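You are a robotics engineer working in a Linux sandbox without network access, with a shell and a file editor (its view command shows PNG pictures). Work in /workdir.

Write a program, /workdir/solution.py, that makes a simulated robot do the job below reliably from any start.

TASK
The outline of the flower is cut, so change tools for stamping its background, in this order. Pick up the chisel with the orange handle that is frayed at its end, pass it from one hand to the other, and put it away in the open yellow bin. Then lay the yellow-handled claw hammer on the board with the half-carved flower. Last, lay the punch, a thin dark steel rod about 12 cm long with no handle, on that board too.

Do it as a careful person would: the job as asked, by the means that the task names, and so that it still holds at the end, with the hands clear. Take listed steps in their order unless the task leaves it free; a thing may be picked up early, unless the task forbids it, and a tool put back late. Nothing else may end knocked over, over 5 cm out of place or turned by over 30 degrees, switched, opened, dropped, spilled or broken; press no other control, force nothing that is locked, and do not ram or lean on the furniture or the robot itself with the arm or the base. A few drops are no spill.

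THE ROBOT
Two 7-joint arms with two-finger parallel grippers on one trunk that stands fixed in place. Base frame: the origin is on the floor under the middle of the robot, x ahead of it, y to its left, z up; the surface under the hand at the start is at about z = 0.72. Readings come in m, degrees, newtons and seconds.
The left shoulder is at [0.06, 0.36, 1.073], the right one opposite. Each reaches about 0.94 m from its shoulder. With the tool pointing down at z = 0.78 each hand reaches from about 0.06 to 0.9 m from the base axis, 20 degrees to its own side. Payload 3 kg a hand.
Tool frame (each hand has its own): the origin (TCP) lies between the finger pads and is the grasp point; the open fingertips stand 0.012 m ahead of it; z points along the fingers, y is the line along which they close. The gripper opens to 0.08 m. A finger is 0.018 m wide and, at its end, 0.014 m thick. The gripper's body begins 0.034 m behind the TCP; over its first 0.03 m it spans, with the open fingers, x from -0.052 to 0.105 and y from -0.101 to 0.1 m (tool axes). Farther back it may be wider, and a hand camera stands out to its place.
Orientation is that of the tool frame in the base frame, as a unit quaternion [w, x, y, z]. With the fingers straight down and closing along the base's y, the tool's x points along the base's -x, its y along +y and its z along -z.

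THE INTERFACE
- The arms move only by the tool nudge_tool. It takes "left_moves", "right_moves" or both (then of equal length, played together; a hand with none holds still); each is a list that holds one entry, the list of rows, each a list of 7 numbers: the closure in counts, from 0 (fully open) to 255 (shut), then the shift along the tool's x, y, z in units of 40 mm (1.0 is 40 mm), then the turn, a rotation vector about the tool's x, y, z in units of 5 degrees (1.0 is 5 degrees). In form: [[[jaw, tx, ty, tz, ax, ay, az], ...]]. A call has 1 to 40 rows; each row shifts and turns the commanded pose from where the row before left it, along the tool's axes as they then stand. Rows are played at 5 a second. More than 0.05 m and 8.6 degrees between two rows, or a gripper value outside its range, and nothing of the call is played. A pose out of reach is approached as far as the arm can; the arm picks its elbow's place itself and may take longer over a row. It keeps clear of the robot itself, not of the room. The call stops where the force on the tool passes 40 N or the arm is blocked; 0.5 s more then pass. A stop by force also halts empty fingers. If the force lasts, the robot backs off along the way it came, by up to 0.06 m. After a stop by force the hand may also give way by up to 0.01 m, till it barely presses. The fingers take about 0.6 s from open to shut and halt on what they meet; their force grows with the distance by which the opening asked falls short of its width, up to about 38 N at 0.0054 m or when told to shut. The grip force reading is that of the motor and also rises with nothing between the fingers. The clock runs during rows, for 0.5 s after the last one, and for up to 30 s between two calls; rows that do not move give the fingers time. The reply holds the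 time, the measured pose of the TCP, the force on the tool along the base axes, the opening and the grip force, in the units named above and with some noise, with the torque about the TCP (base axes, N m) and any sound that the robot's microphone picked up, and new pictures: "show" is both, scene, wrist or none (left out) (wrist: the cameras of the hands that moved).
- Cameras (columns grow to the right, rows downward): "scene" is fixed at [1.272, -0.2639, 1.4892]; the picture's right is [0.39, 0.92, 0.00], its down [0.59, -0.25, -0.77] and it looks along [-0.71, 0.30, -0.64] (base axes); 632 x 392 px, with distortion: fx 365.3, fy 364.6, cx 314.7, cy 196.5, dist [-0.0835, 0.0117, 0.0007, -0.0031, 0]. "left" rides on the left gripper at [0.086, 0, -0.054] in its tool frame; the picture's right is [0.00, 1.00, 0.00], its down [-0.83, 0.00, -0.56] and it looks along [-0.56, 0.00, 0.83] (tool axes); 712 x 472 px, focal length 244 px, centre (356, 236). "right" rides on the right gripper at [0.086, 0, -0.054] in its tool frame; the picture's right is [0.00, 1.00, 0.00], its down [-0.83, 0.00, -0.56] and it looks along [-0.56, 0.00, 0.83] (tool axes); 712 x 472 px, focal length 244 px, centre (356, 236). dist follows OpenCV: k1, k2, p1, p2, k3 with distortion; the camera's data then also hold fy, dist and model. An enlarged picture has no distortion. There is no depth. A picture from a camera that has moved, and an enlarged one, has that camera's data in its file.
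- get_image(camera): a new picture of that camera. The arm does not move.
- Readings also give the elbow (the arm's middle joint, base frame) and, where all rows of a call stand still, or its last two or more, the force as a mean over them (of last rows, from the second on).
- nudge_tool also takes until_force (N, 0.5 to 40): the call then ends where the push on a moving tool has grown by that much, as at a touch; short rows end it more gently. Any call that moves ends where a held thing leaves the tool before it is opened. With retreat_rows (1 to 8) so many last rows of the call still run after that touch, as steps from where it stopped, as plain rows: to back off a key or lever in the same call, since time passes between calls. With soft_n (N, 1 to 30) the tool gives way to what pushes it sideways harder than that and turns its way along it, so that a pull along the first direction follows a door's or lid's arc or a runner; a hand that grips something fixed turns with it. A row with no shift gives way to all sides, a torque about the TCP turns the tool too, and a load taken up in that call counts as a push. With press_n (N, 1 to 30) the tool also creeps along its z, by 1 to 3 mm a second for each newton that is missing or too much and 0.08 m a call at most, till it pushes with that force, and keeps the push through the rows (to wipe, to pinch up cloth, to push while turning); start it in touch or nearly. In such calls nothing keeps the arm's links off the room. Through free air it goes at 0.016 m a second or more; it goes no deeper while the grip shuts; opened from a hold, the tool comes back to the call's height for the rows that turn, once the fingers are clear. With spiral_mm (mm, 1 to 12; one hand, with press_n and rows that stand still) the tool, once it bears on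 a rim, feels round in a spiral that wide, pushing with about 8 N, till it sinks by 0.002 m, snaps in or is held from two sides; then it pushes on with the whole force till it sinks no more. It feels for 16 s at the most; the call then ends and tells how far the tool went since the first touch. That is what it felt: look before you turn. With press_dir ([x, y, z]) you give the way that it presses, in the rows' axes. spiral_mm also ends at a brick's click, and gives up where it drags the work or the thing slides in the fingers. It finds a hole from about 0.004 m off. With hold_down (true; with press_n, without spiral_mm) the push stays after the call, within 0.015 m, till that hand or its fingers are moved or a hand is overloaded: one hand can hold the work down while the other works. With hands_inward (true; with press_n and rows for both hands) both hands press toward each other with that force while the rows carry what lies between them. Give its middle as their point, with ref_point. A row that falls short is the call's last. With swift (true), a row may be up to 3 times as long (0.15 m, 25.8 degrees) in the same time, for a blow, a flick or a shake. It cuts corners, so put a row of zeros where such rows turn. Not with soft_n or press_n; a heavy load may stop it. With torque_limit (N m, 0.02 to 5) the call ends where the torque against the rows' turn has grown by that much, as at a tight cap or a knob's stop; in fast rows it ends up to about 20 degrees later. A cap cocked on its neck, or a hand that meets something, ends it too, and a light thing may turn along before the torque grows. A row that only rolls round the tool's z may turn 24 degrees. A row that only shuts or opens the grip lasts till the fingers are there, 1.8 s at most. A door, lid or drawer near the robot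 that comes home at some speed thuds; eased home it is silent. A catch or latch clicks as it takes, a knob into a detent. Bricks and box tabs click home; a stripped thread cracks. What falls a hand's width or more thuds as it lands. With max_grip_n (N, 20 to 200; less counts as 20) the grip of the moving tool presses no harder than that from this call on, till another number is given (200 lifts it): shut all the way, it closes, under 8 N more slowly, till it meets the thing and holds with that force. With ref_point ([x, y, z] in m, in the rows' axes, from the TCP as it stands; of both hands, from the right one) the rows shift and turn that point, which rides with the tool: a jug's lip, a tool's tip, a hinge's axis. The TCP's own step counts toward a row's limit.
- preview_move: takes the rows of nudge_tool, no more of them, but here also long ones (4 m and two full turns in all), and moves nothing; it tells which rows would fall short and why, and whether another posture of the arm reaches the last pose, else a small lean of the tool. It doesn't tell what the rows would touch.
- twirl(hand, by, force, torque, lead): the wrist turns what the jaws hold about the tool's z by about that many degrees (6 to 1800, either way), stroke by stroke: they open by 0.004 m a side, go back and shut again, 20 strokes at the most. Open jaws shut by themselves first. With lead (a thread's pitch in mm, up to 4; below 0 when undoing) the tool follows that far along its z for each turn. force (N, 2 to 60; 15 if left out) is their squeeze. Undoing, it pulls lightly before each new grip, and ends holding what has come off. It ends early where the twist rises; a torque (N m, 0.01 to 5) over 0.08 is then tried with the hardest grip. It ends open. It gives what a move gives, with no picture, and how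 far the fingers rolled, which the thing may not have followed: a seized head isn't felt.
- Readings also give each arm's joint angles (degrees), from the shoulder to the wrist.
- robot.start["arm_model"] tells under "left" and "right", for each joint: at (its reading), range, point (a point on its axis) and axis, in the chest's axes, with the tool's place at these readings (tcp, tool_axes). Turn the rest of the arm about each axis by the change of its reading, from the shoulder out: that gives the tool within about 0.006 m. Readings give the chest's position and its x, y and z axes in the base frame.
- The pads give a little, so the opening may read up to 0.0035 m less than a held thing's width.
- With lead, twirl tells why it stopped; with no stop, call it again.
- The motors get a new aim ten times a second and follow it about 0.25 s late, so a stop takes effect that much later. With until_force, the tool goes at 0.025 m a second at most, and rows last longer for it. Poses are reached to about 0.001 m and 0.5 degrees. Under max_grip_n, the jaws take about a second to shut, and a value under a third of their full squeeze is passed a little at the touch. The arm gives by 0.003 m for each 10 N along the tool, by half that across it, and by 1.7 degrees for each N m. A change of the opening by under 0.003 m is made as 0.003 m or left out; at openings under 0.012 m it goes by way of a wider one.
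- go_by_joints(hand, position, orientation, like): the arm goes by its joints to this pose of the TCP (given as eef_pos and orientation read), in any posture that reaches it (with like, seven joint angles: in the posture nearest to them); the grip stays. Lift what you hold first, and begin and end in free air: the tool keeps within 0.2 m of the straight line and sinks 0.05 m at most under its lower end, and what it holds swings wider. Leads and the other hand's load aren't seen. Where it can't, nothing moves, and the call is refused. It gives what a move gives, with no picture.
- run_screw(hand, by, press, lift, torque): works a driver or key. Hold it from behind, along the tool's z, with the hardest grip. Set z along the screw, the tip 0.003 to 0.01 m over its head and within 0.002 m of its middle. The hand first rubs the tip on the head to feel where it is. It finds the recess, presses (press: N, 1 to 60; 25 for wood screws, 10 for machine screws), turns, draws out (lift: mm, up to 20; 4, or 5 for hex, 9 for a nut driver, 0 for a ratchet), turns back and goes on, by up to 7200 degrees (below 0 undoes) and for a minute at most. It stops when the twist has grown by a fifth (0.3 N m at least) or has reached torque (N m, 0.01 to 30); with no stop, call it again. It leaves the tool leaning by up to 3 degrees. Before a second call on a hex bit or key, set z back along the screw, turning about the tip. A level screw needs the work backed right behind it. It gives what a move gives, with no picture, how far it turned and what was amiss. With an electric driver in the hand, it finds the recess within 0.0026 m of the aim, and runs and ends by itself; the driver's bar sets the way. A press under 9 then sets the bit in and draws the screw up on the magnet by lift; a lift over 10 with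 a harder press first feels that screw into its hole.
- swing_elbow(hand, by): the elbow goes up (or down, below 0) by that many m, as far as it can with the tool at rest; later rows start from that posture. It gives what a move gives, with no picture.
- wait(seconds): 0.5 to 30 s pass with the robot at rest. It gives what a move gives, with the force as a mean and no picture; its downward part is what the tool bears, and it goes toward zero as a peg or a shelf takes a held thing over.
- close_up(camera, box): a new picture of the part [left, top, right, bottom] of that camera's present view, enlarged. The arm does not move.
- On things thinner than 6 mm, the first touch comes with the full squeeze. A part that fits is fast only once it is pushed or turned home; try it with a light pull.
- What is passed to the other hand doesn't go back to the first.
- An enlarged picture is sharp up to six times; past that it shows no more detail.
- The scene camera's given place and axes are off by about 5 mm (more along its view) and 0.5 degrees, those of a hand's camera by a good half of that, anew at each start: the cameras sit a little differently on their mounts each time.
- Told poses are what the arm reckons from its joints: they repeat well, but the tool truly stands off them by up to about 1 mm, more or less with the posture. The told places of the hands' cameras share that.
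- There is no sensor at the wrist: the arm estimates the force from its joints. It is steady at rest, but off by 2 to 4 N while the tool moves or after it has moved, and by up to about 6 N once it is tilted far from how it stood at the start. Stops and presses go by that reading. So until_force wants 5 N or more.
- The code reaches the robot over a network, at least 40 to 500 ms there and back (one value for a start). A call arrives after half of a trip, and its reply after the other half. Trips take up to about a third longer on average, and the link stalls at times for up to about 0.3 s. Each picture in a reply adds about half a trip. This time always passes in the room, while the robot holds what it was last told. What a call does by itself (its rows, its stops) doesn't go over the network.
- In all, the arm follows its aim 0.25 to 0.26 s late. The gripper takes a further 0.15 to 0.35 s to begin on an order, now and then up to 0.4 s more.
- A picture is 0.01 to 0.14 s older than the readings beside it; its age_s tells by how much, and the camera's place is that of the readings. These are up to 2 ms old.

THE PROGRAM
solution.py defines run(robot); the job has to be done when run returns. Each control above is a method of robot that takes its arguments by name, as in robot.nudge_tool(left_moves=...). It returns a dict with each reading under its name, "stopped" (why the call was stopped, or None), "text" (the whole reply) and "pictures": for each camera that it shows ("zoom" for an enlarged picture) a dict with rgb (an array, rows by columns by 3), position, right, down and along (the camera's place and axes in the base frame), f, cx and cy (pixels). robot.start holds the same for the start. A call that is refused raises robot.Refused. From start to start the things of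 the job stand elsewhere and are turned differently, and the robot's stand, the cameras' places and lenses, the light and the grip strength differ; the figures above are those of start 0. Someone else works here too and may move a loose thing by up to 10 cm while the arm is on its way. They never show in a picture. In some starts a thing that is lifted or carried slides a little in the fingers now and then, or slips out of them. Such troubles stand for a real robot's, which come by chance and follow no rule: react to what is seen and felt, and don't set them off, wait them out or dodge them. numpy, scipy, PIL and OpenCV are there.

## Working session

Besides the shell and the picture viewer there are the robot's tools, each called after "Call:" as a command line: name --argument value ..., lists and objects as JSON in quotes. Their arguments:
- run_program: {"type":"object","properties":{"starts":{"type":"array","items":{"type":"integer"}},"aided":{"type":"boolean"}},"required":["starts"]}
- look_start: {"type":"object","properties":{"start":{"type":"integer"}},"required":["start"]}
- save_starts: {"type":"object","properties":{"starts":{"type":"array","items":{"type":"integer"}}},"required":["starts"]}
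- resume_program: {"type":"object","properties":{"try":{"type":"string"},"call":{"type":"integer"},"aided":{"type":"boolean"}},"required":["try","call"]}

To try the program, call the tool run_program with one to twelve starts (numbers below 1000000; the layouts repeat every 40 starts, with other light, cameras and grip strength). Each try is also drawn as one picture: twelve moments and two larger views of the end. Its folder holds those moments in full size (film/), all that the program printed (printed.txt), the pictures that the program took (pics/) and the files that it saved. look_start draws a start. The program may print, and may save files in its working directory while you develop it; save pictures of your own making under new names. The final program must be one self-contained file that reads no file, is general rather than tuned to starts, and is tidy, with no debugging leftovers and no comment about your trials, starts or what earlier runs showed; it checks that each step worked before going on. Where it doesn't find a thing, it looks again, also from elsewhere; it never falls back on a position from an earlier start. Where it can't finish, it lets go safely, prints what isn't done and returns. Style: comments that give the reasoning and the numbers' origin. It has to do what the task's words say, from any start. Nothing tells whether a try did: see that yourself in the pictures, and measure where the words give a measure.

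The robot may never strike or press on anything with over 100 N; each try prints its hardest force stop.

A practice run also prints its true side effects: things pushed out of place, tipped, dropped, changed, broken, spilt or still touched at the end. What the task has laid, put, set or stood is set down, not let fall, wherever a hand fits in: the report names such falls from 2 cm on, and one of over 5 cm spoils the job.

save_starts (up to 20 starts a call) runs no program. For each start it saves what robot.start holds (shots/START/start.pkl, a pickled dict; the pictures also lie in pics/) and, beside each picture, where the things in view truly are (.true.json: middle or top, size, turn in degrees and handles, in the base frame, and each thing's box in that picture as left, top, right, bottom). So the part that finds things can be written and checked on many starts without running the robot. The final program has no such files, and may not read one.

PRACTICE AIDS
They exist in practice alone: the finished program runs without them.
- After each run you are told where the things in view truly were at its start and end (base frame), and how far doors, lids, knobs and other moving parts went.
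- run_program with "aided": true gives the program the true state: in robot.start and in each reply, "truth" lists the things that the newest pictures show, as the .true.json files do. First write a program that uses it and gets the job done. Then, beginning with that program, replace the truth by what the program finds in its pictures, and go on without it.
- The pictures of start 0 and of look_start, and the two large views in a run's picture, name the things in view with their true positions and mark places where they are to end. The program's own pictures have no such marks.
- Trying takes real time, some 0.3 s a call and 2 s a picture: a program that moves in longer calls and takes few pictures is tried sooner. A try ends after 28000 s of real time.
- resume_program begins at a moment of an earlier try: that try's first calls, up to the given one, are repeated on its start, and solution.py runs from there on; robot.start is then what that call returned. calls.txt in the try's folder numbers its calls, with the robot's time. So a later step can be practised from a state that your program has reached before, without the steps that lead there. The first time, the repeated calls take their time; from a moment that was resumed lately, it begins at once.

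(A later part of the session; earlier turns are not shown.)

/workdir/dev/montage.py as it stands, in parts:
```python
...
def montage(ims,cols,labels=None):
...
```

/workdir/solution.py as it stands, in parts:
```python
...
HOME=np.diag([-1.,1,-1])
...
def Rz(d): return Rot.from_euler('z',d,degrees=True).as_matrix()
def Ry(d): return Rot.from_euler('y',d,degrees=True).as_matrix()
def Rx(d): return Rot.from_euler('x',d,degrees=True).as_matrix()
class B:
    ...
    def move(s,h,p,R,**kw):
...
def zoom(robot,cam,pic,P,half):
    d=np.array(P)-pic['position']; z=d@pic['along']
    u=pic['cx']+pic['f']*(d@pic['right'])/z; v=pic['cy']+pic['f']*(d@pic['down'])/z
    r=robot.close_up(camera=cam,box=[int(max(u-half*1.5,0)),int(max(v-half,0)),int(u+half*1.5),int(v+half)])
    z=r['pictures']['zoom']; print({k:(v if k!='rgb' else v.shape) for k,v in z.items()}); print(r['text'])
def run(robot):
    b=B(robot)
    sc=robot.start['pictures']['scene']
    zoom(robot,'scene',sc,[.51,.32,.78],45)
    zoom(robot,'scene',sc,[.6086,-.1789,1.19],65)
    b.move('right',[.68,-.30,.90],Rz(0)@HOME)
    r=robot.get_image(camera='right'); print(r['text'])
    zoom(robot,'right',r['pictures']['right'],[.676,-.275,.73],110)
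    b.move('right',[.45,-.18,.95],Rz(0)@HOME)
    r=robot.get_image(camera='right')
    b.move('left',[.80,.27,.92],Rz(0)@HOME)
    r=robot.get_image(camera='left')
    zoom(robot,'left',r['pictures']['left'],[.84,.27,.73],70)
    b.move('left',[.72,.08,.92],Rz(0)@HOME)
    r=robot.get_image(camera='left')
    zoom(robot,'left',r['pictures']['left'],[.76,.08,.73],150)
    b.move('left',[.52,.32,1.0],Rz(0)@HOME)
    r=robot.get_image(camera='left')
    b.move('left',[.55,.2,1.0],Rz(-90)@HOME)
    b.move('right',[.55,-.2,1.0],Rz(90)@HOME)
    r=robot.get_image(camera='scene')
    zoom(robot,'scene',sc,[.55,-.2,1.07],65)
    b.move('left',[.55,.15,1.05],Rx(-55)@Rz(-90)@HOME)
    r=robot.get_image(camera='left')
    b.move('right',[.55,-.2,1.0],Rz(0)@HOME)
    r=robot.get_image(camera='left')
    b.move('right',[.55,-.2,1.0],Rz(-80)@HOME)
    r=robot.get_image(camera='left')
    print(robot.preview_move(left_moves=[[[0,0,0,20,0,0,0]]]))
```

View /workdir/tmp/a.png

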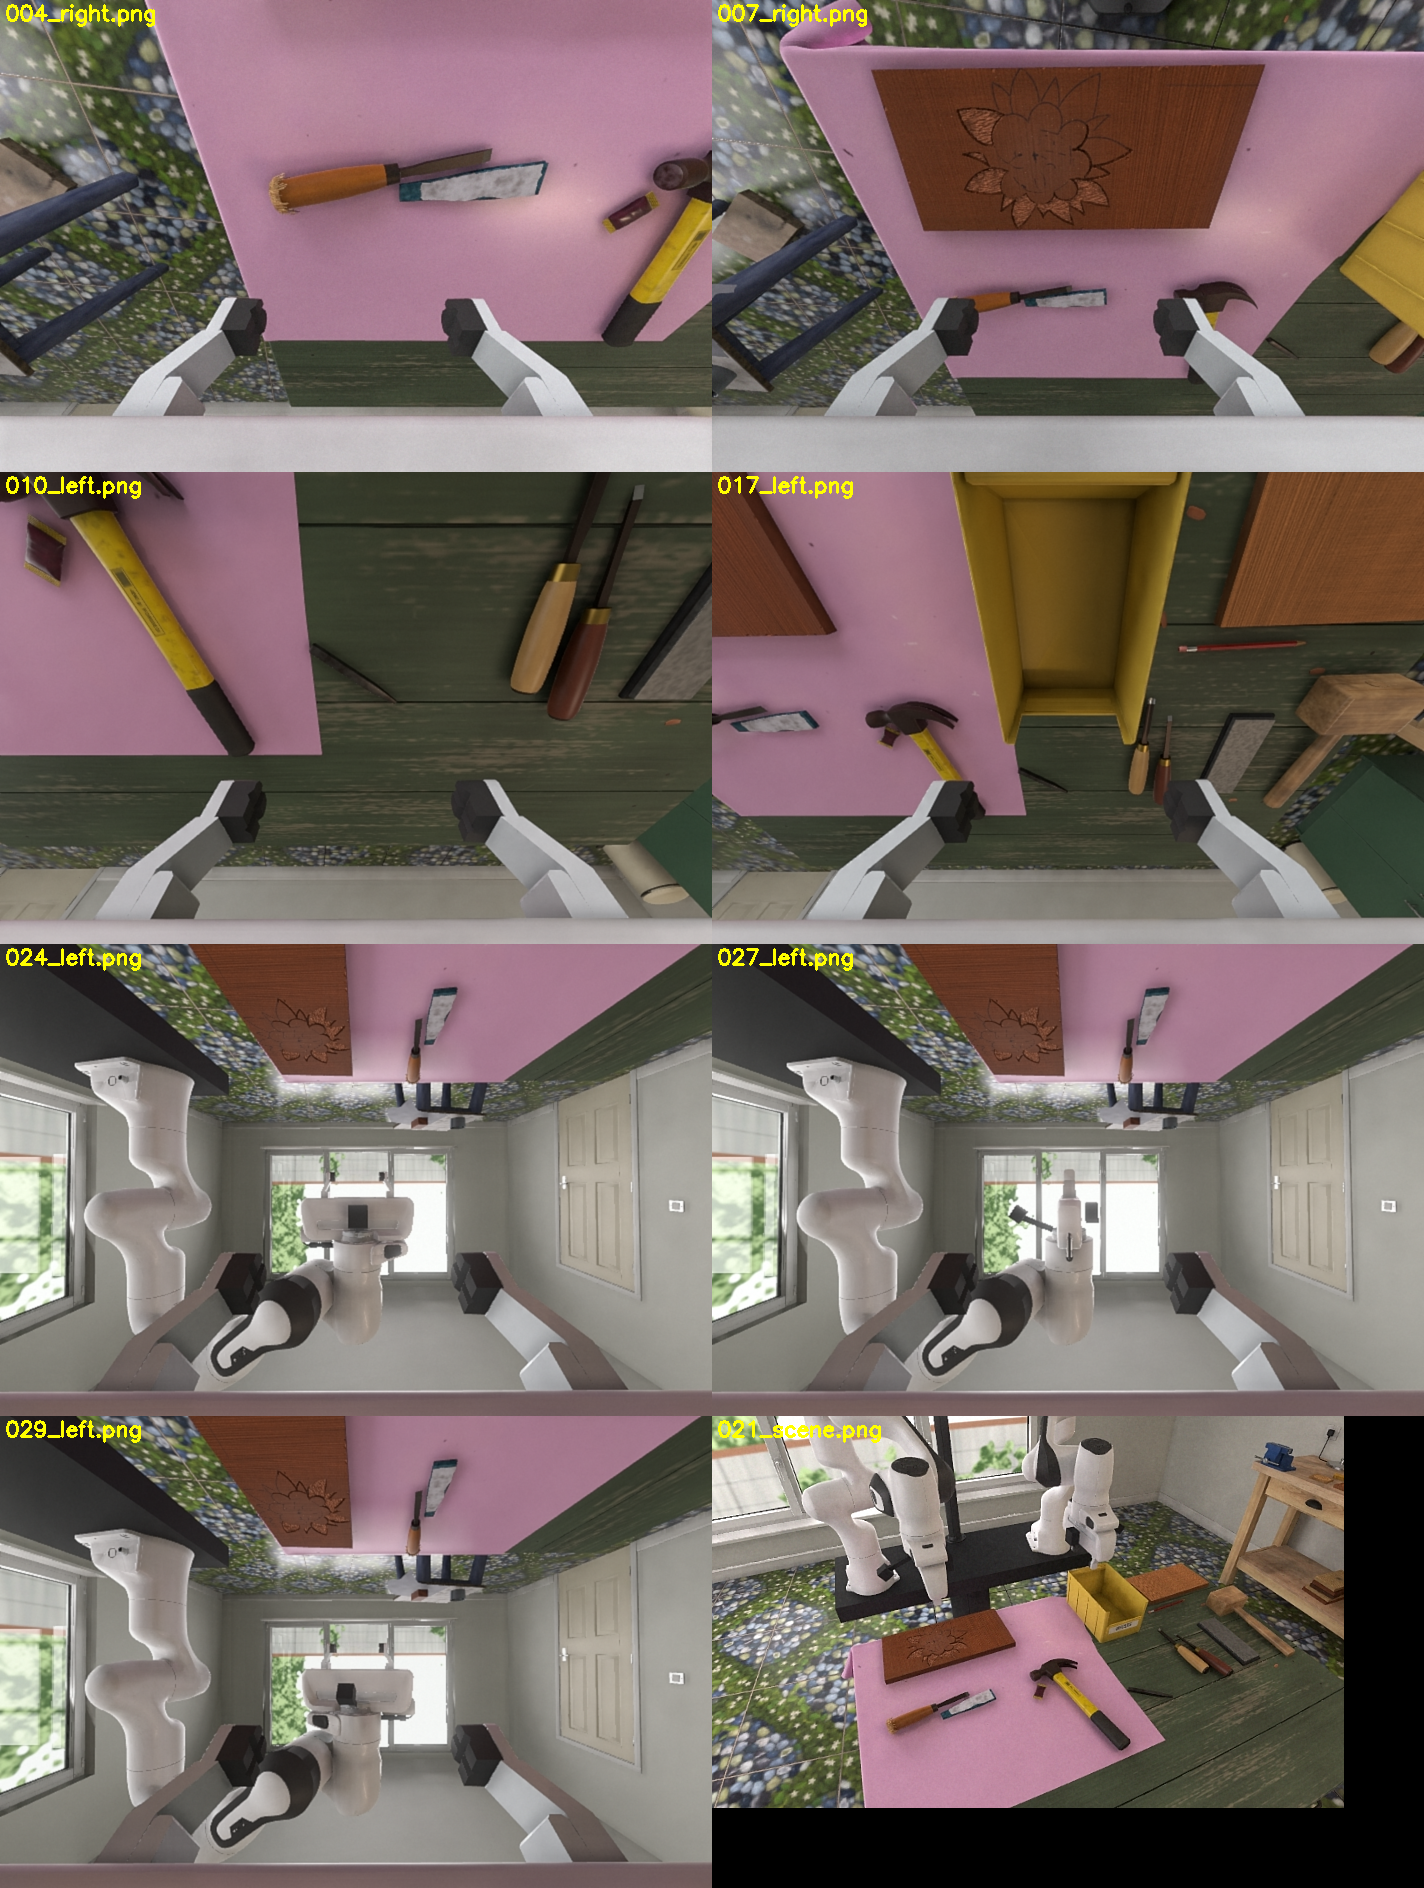

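View /workdir/tmp/b.png

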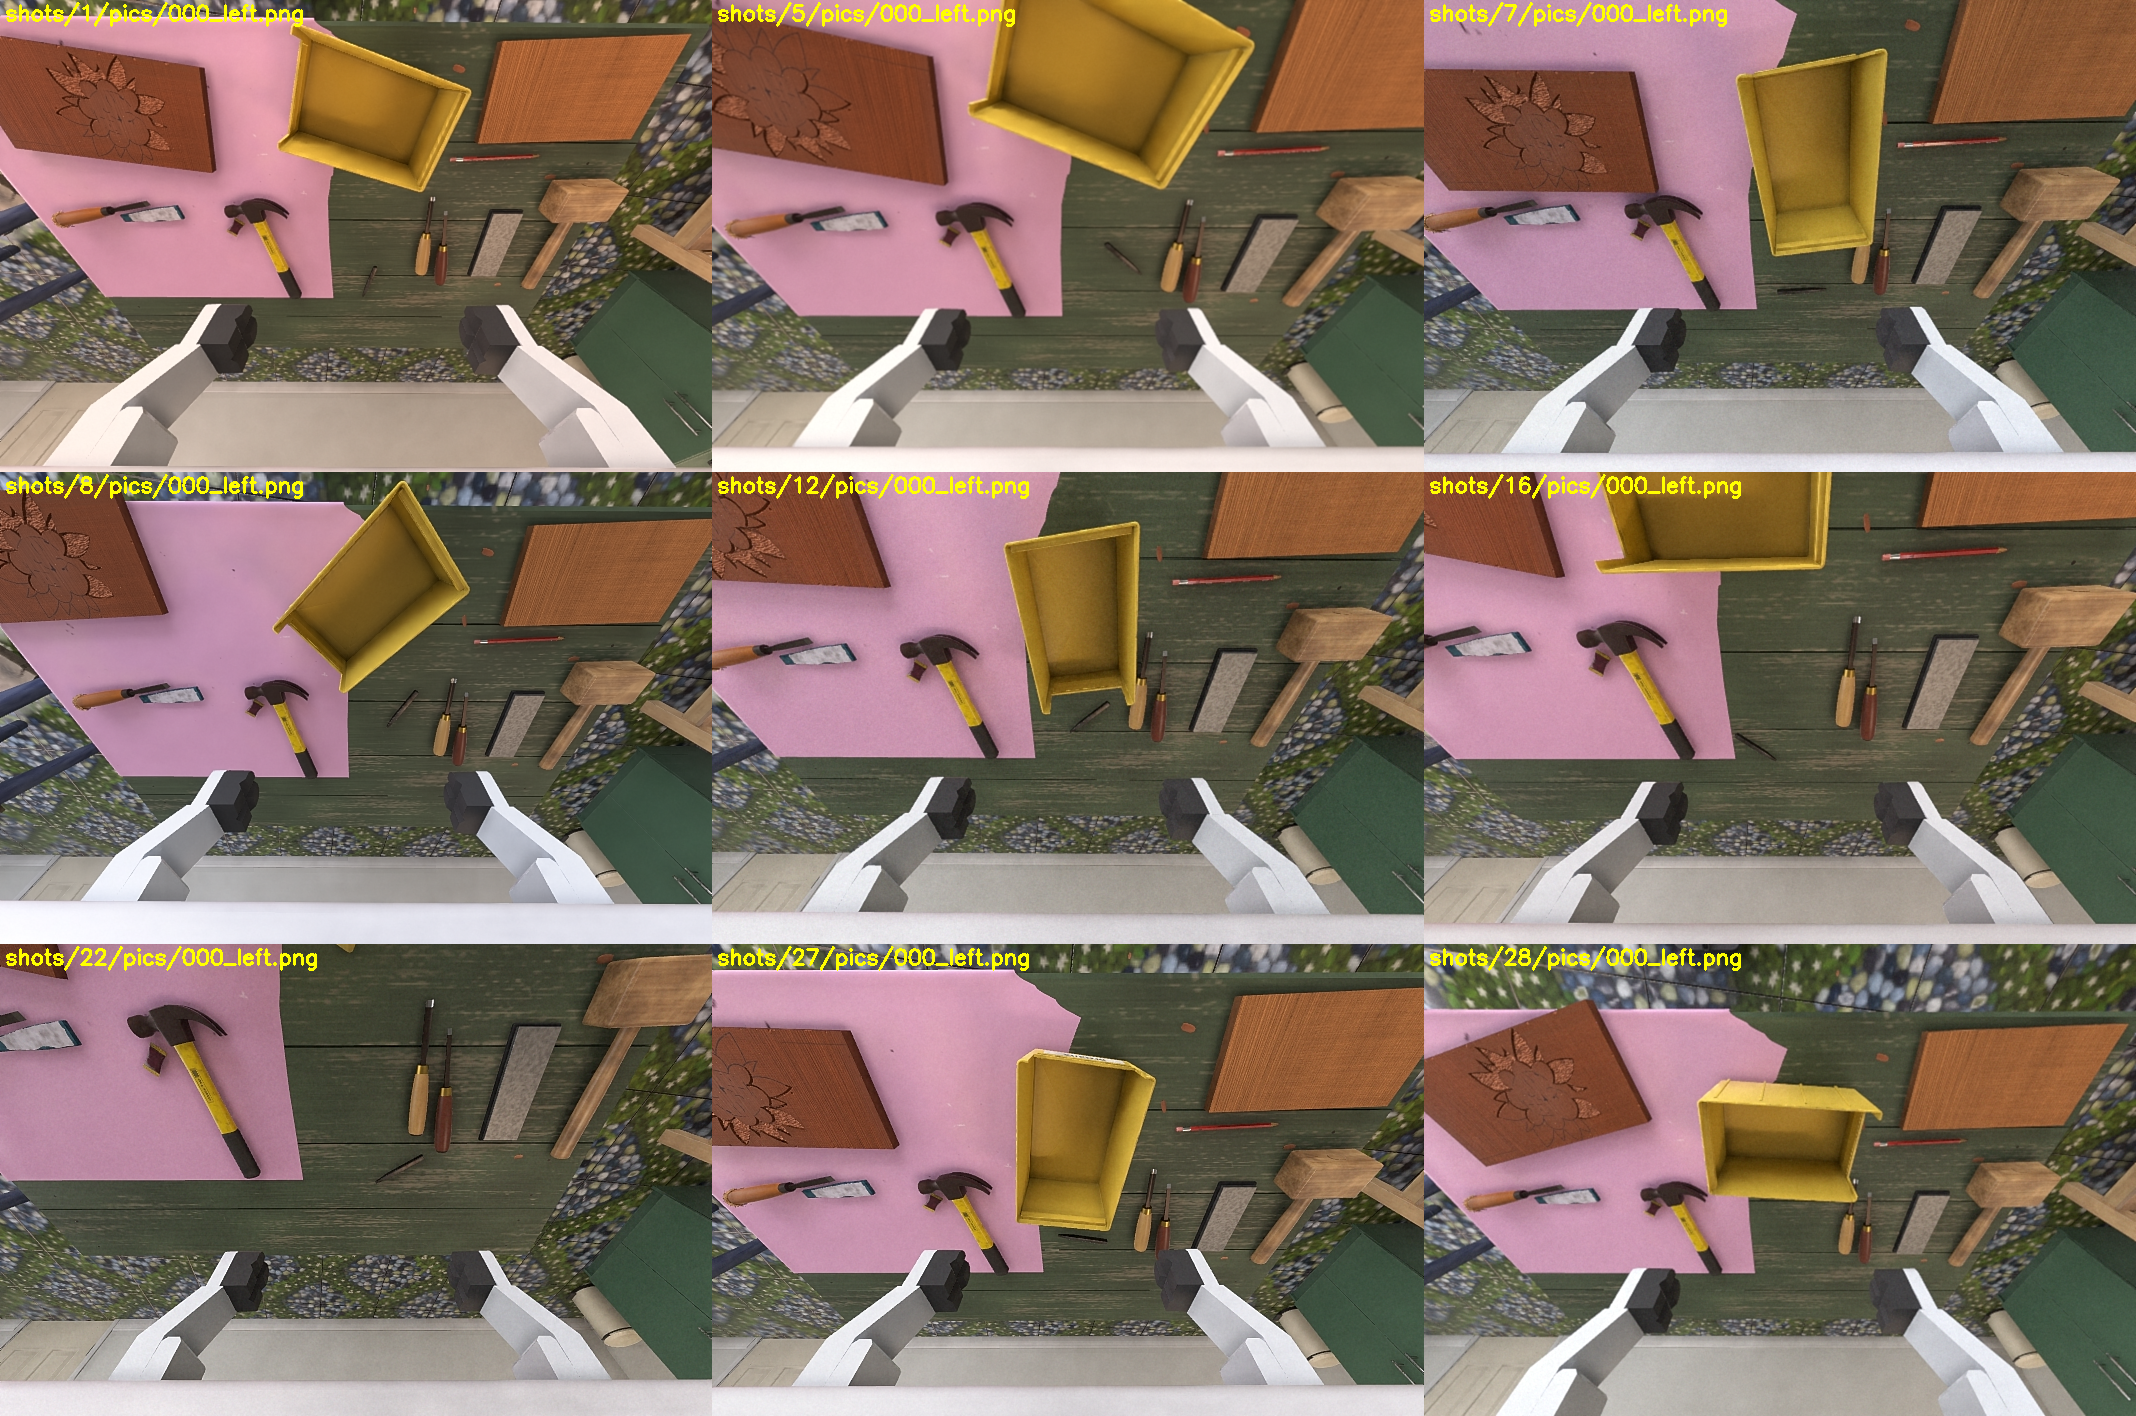

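```bash
cd /workdir; cat > dev/util.py <<'E'
import json,cv2,numpy as np,pickle
def load(path):
    path=path.replace('.png','')
    p=json.load(open(path+'.json')); p['rgb']=cv2.imread(path+'.png')[:,:,::-1].copy()
    for k in ('position','right','down','along'): p[k]=np.array(p[k])
    return p
def truth(s):
    T={}
    for c in ['scene','left','right']:
        for t in json.load(open(f'/workdir/shots/{s%40}/pics/000_{c}.true.json'))['things']: T[t['name']]=t
    return dict(chisel=T['flat chisel with the frayed handle'],bin=T['offcut bin'],hammer=T['claw hammer'],board=T['half-carved flower board'],punch=T['matting punch'])
def proj(p,P):
    d=np.asarray(P)-p['position']; z=d@p['along']
    return np.stack([p['cx']+p['f']*(d@p['right'])/z,p['cy']+p['f']*(d@p['down'])/z],-1)
def ortho(p,c,yaw,z,hl,hw,res=0.00025,grid=True):
    a=np.radians(yaw); u=np.array([np.cos(a),np.sin(a),0]); v=np.array([np.sin(a),-np.cos(a),0])
    U,V=np.meshgrid(np.arange(-hl,hl,res),np.arange(-hw,hw,res))
    P=np.array([c[0],c[1],z])+U[...,None]*u+V[...,None]*v
    m=proj(p,P).astype(np.float32)-0.5
    im=cv2.remap(p['rgb'],m[...,0],m[...,1],cv2.INTER_LINEAR)[:,:,::-1].copy()
    im=(255*(im/255.)**0.7).astype(np.uint8)
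    if grid:
        for k in range(-30,31):
            x=int((k*0.01+hl)/res); y=int((k*0.01+hw)/res)
            cv2.line(im,(x,0),(x,12 if k%5 else 25),(255,255,255),1); cv2.line(im,(0,y),(12 if k%5 else 25,y),(255,255,255),1)
            if k%2==0: cv2.putText(im,str(k),(x-5,38),0,0.4,(255,255,255),1); cv2.putText(im,str(k),(28,y+4),0,0.4,(255,255,255),1)
        cv2.drawMarker(im,(int(hl/res),int(hw/res)),(0,255,0),0,10)
    return im
E
cat > tmp/t.py <<'E'
import sys; sys.path.insert(0,'dev')
from util import *; from montage import montage
d='runs/003_start0/pics/'
a=ortho(load(d+'005_zoom'),[.676,-.275],100,.734,.15,.05)
b=ortho(load(d+'011_zoom'),[.84,.27],54,.725,.15,.03)
c=ortho(load(d+'014_zoom'),[.797,.091],12,.734,.18,.1,res=.0003)
cv2.imwrite('tmp/a.png',np.vstack([a[:,:1200],b[:,:1200],c[:,:1200]]))
E
python3 tmp/t.py
```

```text
(no output)
```

View /workdir/tmp/a.png

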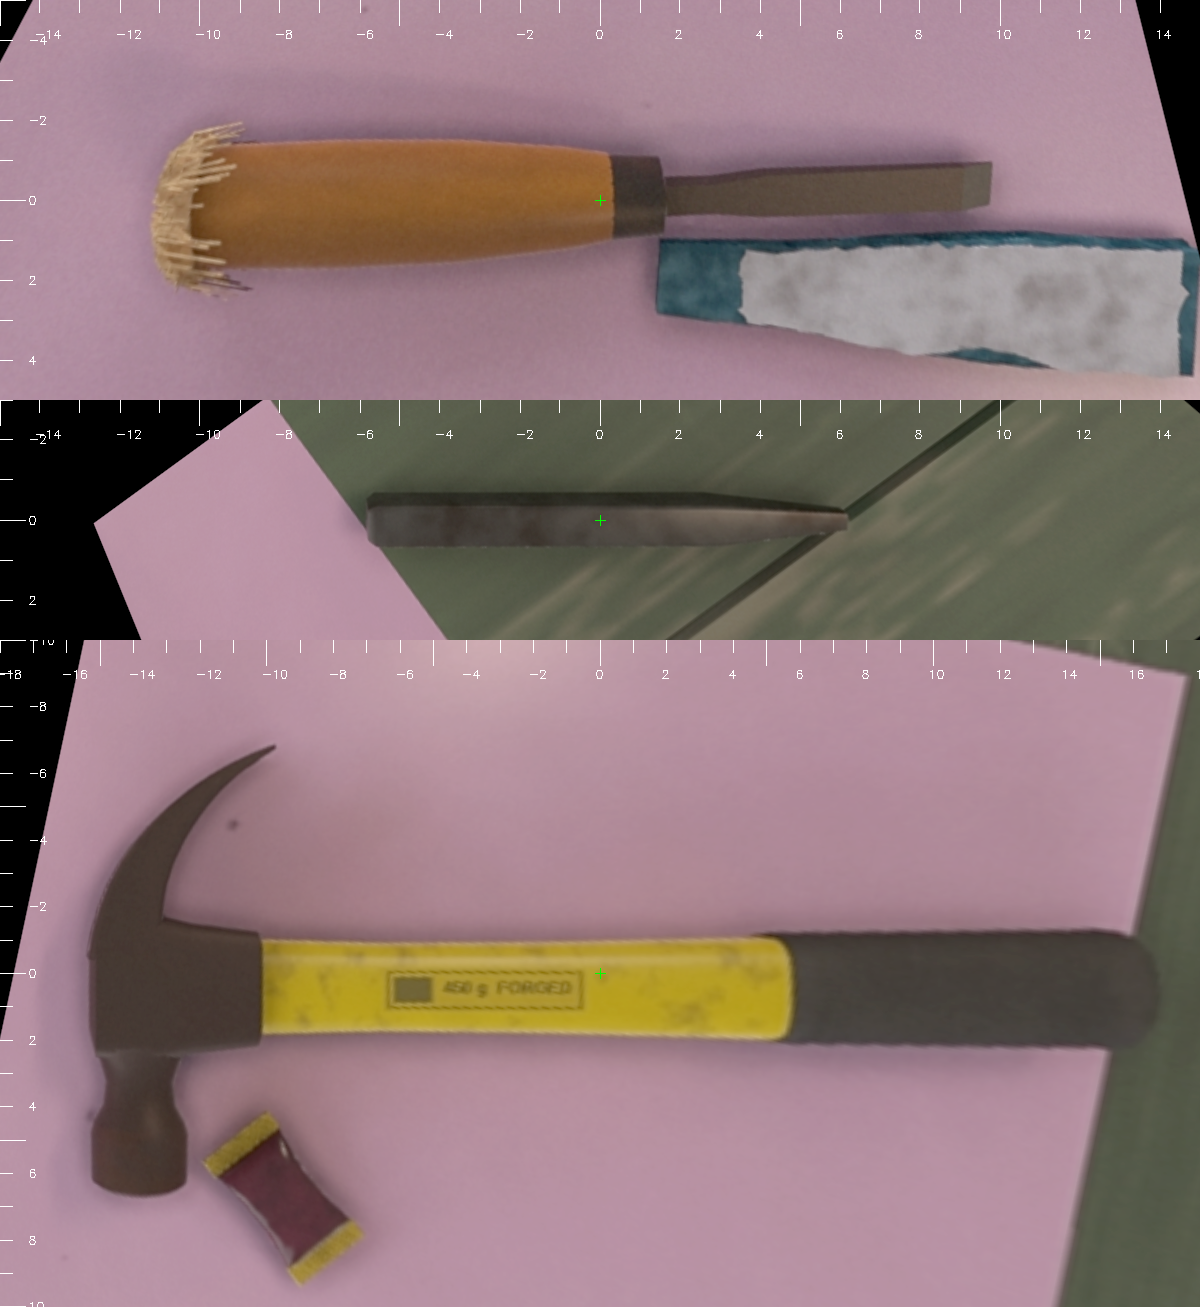

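```bash
cd /workdir; python3 - <<'E'
s=open('solution.py').read()
s=s[:s.index('def run(robot)')]
open('dev/explore.py','w').write(s)
s+='''
def run(robot):
    b=B(robot)
    b.move('right',[.55,-.2,1.0],Rz(0)@HOME)
    b.move('left',[.55,.15,1.05],Rx(-55)@Rz(-90)@HOME)
    r=robot.get_image(camera='left')
    zoom(robot,'left',r['pictures']['left'],[.55,-.2,1.06],55)
    b.move('right',[.55,-.2,1.0],Rz(90)@HOME)
    r=robot.get_image(camera='left')
    zoom(robot,'left',r['pictures']['left'],[.55,-.2,1.06],60)
    b.move('right',[.45,-.35,1.05],Rz(0)@HOME)
    b.move('left',[.55,.32,1.05],Ry(30)@HOME)
    r=robot.get_image(camera='left')
    zoom(robot,'left',r['pictures']['left'],[.51,.32,.8],130)
    b.move('left',[.55,.1,.95],Rz(90)@HOME)
    r=robot.get_image(camera='left')
    b.move('left',[.7,.3,.95],Rz(0)@HOME)
    b.move('left',[.7,.3,.95],Rz(-90)@HOME)
    b.move('left',[.7,.3,.95],Rz(-175)@HOME)
    r=robot.get_image(camera='left')
    for t,x in ((20,.88),(30,.9),(30,.92),(40,.93),(40,.94),(45,.95)):
        b.move('left',[x,.36,.76],Ry(-t)@Rz(-175)@HOME) if x>.88 else (b.move('left',[x,.36,.9],Ry(-t)@Rz(-175)@HOME))
        print(b.r['left_force'],b.r['left_elbow'])
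    r=robot.get_image(camera='scene')
    b.move('left',[.9,.36,.76],Ry(-30)@Rz(-175)@HOME)
    b.move('left',[.9,.36,.72],Ry(-30)@Rz(-175)@HOME,until_force=6)
    print(b.r['text'])
    r=robot.get_image(camera='left')
    b.move('left',[.9,.36,.76],Ry(-30)@Rz(-175)@HOME)
    b.move('left',[.8,.36,.76],Rz(-175)@HOME)
    b.move('left',[.8,.36,.72],Rz(-175)@HOME,until_force=6)
    print(b.r['text'])
    b.move('left',[.8,.36,.9],Rz(-175)@HOME)
'''
open('solution.py','w').write(s)
E
```

```text
(no output)
```

Call:
run_program --starts '[0]'

```text
start 0: the program ran to its end; ended at 46 s after 31 calls; force stops 0; side effects: none; picture: runs/004_start0/film.png
truly, at the start (base frame, m): flat chisel with the frayed handle middle [0.676, -0.275, 0.734], turned 100.0 degrees; offcut bin middle [0.51, 0.32, 0.783], turned 90.0 degrees; claw hammer middle [0.797, 0.091, 0.734], turned 102.0 degrees; half-carved flower board middle [0.449, -0.184, 0.729], turned -88.0 degrees; matting punch middle [0.84, 0.27, 0.725], turned 54.0 degrees; folded sanding pad middle [0.688, -0.169, 0.724]; pink table cover middle [0.591, -0.175, 0.699], its own corners [[0.968, -0.453, 0.595], [0.968, 0.22, 0.72], [0.347, 0.208, 0.595], [0.311, -0.483, 0.56]], 76% lying open; gouge middle [0.746, 0.453, 0.732], turned -179.0 degrees; wood chip middle [0.52, 0.445, 0.721], turned -161.0 degrees; wrapped sweet middle [0.721, 0.002, 0.726], turned 140.0 degrees
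truly, at the end (base frame, m): flat chisel with the frayed handle middle [0.676, -0.275, 0.734], turned 100.0 degrees; offcut bin middle [0.51, 0.32, 0.783], turned 90.0 degrees; claw hammer middle [0.797, 0.091, 0.734], turned 102.0 degrees; half-carved flower board middle [0.449, -0.184, 0.729], turned -88.0 degrees; matting punch middle [0.84, 0.27, 0.725], turned 54.0 degrees; gouge middle [0.746, 0.453, 0.732], turned -179.0 degrees; narrow chisel middle [0.781, 0.501, 0.732], turned -174.0 degrees; diamond honing plate middle [0.77, 0.625, 0.728], turned -180.0 degrees; wood chip middle [0.52, 0.445, 0.721], turned -161.0 degrees; pencil middle [0.555, 0.56, 0.724], turned 93.0 degrees; right bench drawer middle [1.046, 0.47, 0.605], slid to 0.0 (shut 0.0, open 0.3); wrapped sweet middle [0.721, 0.002, 0.726], turned 140.0 degrees; pink table cover middle [0.591, -0.175, 0.699], its own corners [[0.968, -0.453, 0.595], [0.968, 0.22, 0.72], [0.347, 0.208, 0.595], [0.311, -0.483, 0.56]], 76% lying open; wooden mallet middle [0.75, 0.755, 0.75], turned -178.0 degrees; wood chip middle [0.41, 0.455, 0.721], turned -105.0 degrees; folded sanding pad middle [0.688, -0.169, 0.724]
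truly, parts that move: right bench drawer slides from 0 (shut) to 300 (open) mm: 0 at the start, 0 to 0 on the way, 0 at the end
long as the tool got [-11.9, 76.6, 17.8, 57.4, -35.0, 20.0, -156.9] 39.0
time_s: 39.0
left_eef_pos: [0.9002, 0.3598, 0.7376]
left_orientation: [0.011, 0.966, 0.043, 0.256]
left_force: [1.4, 0.5, 0.1]
left_wrist_torque: [0.08, 0.11, 0.05]
left_grip_width: 0.0801
left_finger_force: 0.0
left_joint angles: [-11.9, 76.6, 17.8, 57.4, -35.0, 20.0, -156.9]
left_elbow: [0.384, 0.402, 1.0701]
right_eef_pos: [0.4504, -0.35, 1.0497]
right_orientation: [0.0, -0.002, 1.0, 0.002]
right_force: [0.9, 0.3, -0.9]
right_wrist_torque: [-0.14, 0.19, 0.06]
right_grip_width: 0.0801
right_finger_force: 0.0
right_joint angles: [-1.8, -26.3, 3.0, 148.7, 1.8, 57.6, -0.2]
right_elbow: [-0.006, -0.354, 1.3931]
left joints allow a turn about the tool's z of: [60.0, -320.0]
chest position: [-0.0, 0.0001, 1.073]
chest axes: [[1.0, 0.0, 0.0], [0.0, 1.0, 0.0], [0.0, 0.0, 1.0]]
stopped in row 2 (left hand): the force on the tool changed by as much as was asked; the commanded pose now lies on the row's line, as far along as the tool got
left err [-0.0003  0.0001 -0.0008] 0.44 None [-12.4, 72.8, 17.5, 61.4, -35.6, 19.2, -155.5] 40.2
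left err [0.0001 0.0006 0.0007] 0.35 None [-17.2, 62.1, 24.1, 73.0, -28.0, 50.3, -161.9] 41.6
left err [0.     0.0001 0.0124] 0.37 stopped in row 2 (left hand): the force on the tool changed by as much as was asked; the commanded pose now lies on the row's line, as far along as the tool got [-16.2, 65.7, 23.3, 70.2, -28.4, 49.8, -162.1] 43.8
time_s: 43.8
left_eef_pos: [0.8, 0.3601, 0.7324]
left_orientation: [-0.002, 0.999, 0.042, -0.002]
left_force: [0.3, 0.5, 0.2]
left_wrist_torque: [-0.12, 0.06, -0.04]
left_grip_width: 0.0801
left_finger_force: 0.1
left_joint angles: [-16.2, 65.7, 23.3, 70.2, -28.4, 49.8, -162.1]
left_elbow: [0.3759, 0.4178, 1.1341]
right_eef_pos: [0.4504, -0.35, 1.0497]
right_orientation: [0.0, -0.002, 1.0, 0.002]
right_force: [1.1, 0.0, -1.3]
right_wrist_torque: [-0.05, 0.13, 0.07]
right_grip_width: 0.0801
right_finger_force: 0.0
right_joint angles: [-1.7, -26.3, 3.0, 148.7, 1.8, 57.6, -0.2]
right_elbow: [-0.006, -0.354, 1.3931]
left joints allow a turn about the tool's z of: [50.0, -310.0]
chest position: [-0.0, 0.0001, 1.073]
chest axes: [[1.0, 0.0, 0.0], [0.0, 1.0, 0.0], [0.0, 0.0, 1.0]]
stopped in row 2 (left hand): the force on the tool changed by as much as was asked; the commanded pose now lies on the row's line, as far along as the tool got
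left err [-0.0002  0.0009  0.0005] 0.42 None [-20.0, 49.1, 28.3, 75.4, -23.8, 61.7, -163.7] 45.6
```

```bash
cd /workdir; grep -E "err|^\[" runs/004_start0/printed.txt; ls runs/004_start0/pics/*.png; cat > tmp/t.py <<'E'
import sys,glob; sys.path.insert(0,'dev')
from util import *; from montage import montage
fs=sorted(glob.glob('runs/004_start0/pics/*zoom.png'))
ims=[]
for k,f in enumerate(fs):
    p=load(f); im=p['rgb'][:,:,::-1].copy()
    if k<2:
        for dx in np.arange(-.12,.121,.02):
            for dz in np.arange(-.02,.221,.02):
                u,v=proj(p,[.55+dx,-.2,1.0+dz]); cv2.circle(im,(int(u),int(v)),2,(0,0,255) if abs(dx)<1e-6 or abs(dz)<1e-6 else (0,200,0),-1)
        im=im[::-1,::-1].copy()
    ims.append(cv2.resize(im,None,fx=1.4,fy=1.4))
ims.append(cv2.resize(cv2.imread(sorted(glob.glob('runs/004_start0/pics/*scene.png'))[-1]),None,fx=1.55,fy=1.55))
cv2.imwrite('tmp/a.png',montage(ims,2))
E
python3 tmp/t.py
```

```text
right err [-0.0006 -0.0003  0.0006] 0.16 None [13.5, -0.7, 4.6, 130.5, 0.1, 50.1, 17.9] 1.4
left err [-0.0004  0.0002  0.0009] 0.37 None [12.8, -1.8, -3.6, 132.0, 66.5, 61.7, -121.6] 4.7
right err [0.0004 0.0004 0.    ] 0.2 None [13.6, -0.4, 4.6, 130.1, -0.1, 50.3, -71.7] 8.1
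right err [ 0.0006 -0.0003  0.0001] 0.34 None [-1.8, -26.3, 3.0, 148.6, 1.9, 57.6, -0.1] 11.5
left err [-0.0003  0.0008  0.0006] 0.41 None [6.1, 10.3, -2.4, 105.8, 2.0, 93.9, 3.4] 15.2
left err [-0.0004 -0.0015  0.0009] 0.24 None [25.0, 10.1, 3.1, 124.6, -0.6, 45.4, 118.4] 18.7
left err [ 0.0005 -0.0002 -0.0006] 0.63 None [0.6, 23.7, 5.2, 104.7, -2.5, 51.5, 6.4] 21.9
left err [0.0003 0.0002 0.    ] 0.57 None [-11.1, 24.9, 18.3, 104.0, -9.8, 53.0, -78.1] 25.0
left err [0.0004 0.0002 0.0006] 0.41 None [-23.2, 27.1, 31.8, 104.3, -17.3, 53.1, -158.9] 27.8
left err [-0.0007  0.0003  0.0001] 0.21 None [-16.3, 54.8, 23.8, 70.1, -27.3, 40.1, -161.9] 29.6
[0.9, 0.6, -0.3] [0.359, 0.4129, 1.1938]
left err [-0.0003  0.0005 -0.0008] 0.11 None [-11.8, 72.7, 16.7, 61.2, -33.2, 19.5, -157.0] 31.3
[0.9, -0.1, -0.6] [0.383, 0.403, 1.0911]
left err [ 0.0001 -0.0002  0.0003] 0.12 None [-10.5, 78.8, 18.8, 49.5, -31.3, 25.1, -161.1] 32.3
[1.6, -0.1, 0.3] [0.3851, 0.3932, 1.0577]
left err [ 0.0002 -0.0004  0.0005] 0.26 None [-9.4, 80.9, 14.9, 49.5, -34.2, 12.1, -156.4] 33.4
[2.0, 0.9, -0.6] [0.3841, 0.3921, 1.0441]
left err [-0.0002  0.001  -0.0008] 0.26 None [-8.6, 85.6, 16.8, 41.1, -32.6, 15.8, -159.6] 34.4
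[1.5, 0.1, 0.1] [0.381, 0.3841, 1.019]
left err [ 0.     -0.0003  0.0001] 0.48 None [-5.5, 95.1, 17.0, 25.8, -26.4, 15.2, -166.0] 35.5
[1.5, 0.4, -0.4] [0.369, 0.365, 0.9659]
left err [ 0.0003 -0.0002  0.0007] 0.14 None [-12.6, 72.9, 18.1, 61.0, -35.1, 20.1, -156.3] 37.0
left err [ 0.0002 -0.0002  0.0176] 0.33 stopped in row 2 (left hand): the force on the tool changed by as much as was asked; the commanded pose now lies on the row's line, as far along as the tool got [-11.9, 76.6, 17.8, 57.4, -35.0, 20.0, -156.9] 39.0
left err [-0.0003  0.0001 -0.0008] 0.44 None [-12.4, 72.8, 17.5, 61.4, -35.6, 19.2, -155.5] 40.2
left err [0.0001 0.0006 0.0007] 0.35 None [-17.2, 62.1, 24.1, 73.0, -28.0, 50.3, -161.9] 41.6
left err [0.     0.0001 0.0124] 0.37 stopped in row 2 (left hand): the force on the tool changed by as much as was asked; the commanded pose now lies on the row's line, as far along as the tool got [-16.2, 65.7, 23.3, 70.2, -28.4, 49.8, -162.1] 43.8
left err [-0.0002  0.0009  0.0005] 0.42 None [-20.0, 49.1, 28.3, 75.4, -23.8, 61.7, -163.7] 45.6
runs/004_start0/pics/000_left.png
runs/004_start0/pics/000_right.png
runs/004_start0/pics/000_scene.png
runs/004_start0/pics/003_left.png
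runs/004_start0/pics/004_zoom.png
runs/004_start0/pics/007_left.png
runs/004_start0/pics/008_zoom.png
runs/004_start0/pics/012_left.png
runs/004_start0/pics/013_zoom.png
runs/004_start0/pics/015_left.png
runs/004_start0/pics/021_left.png
runs/004_start0/pics/029_scene.png
runs/004_start0/pics/032_left.png
```

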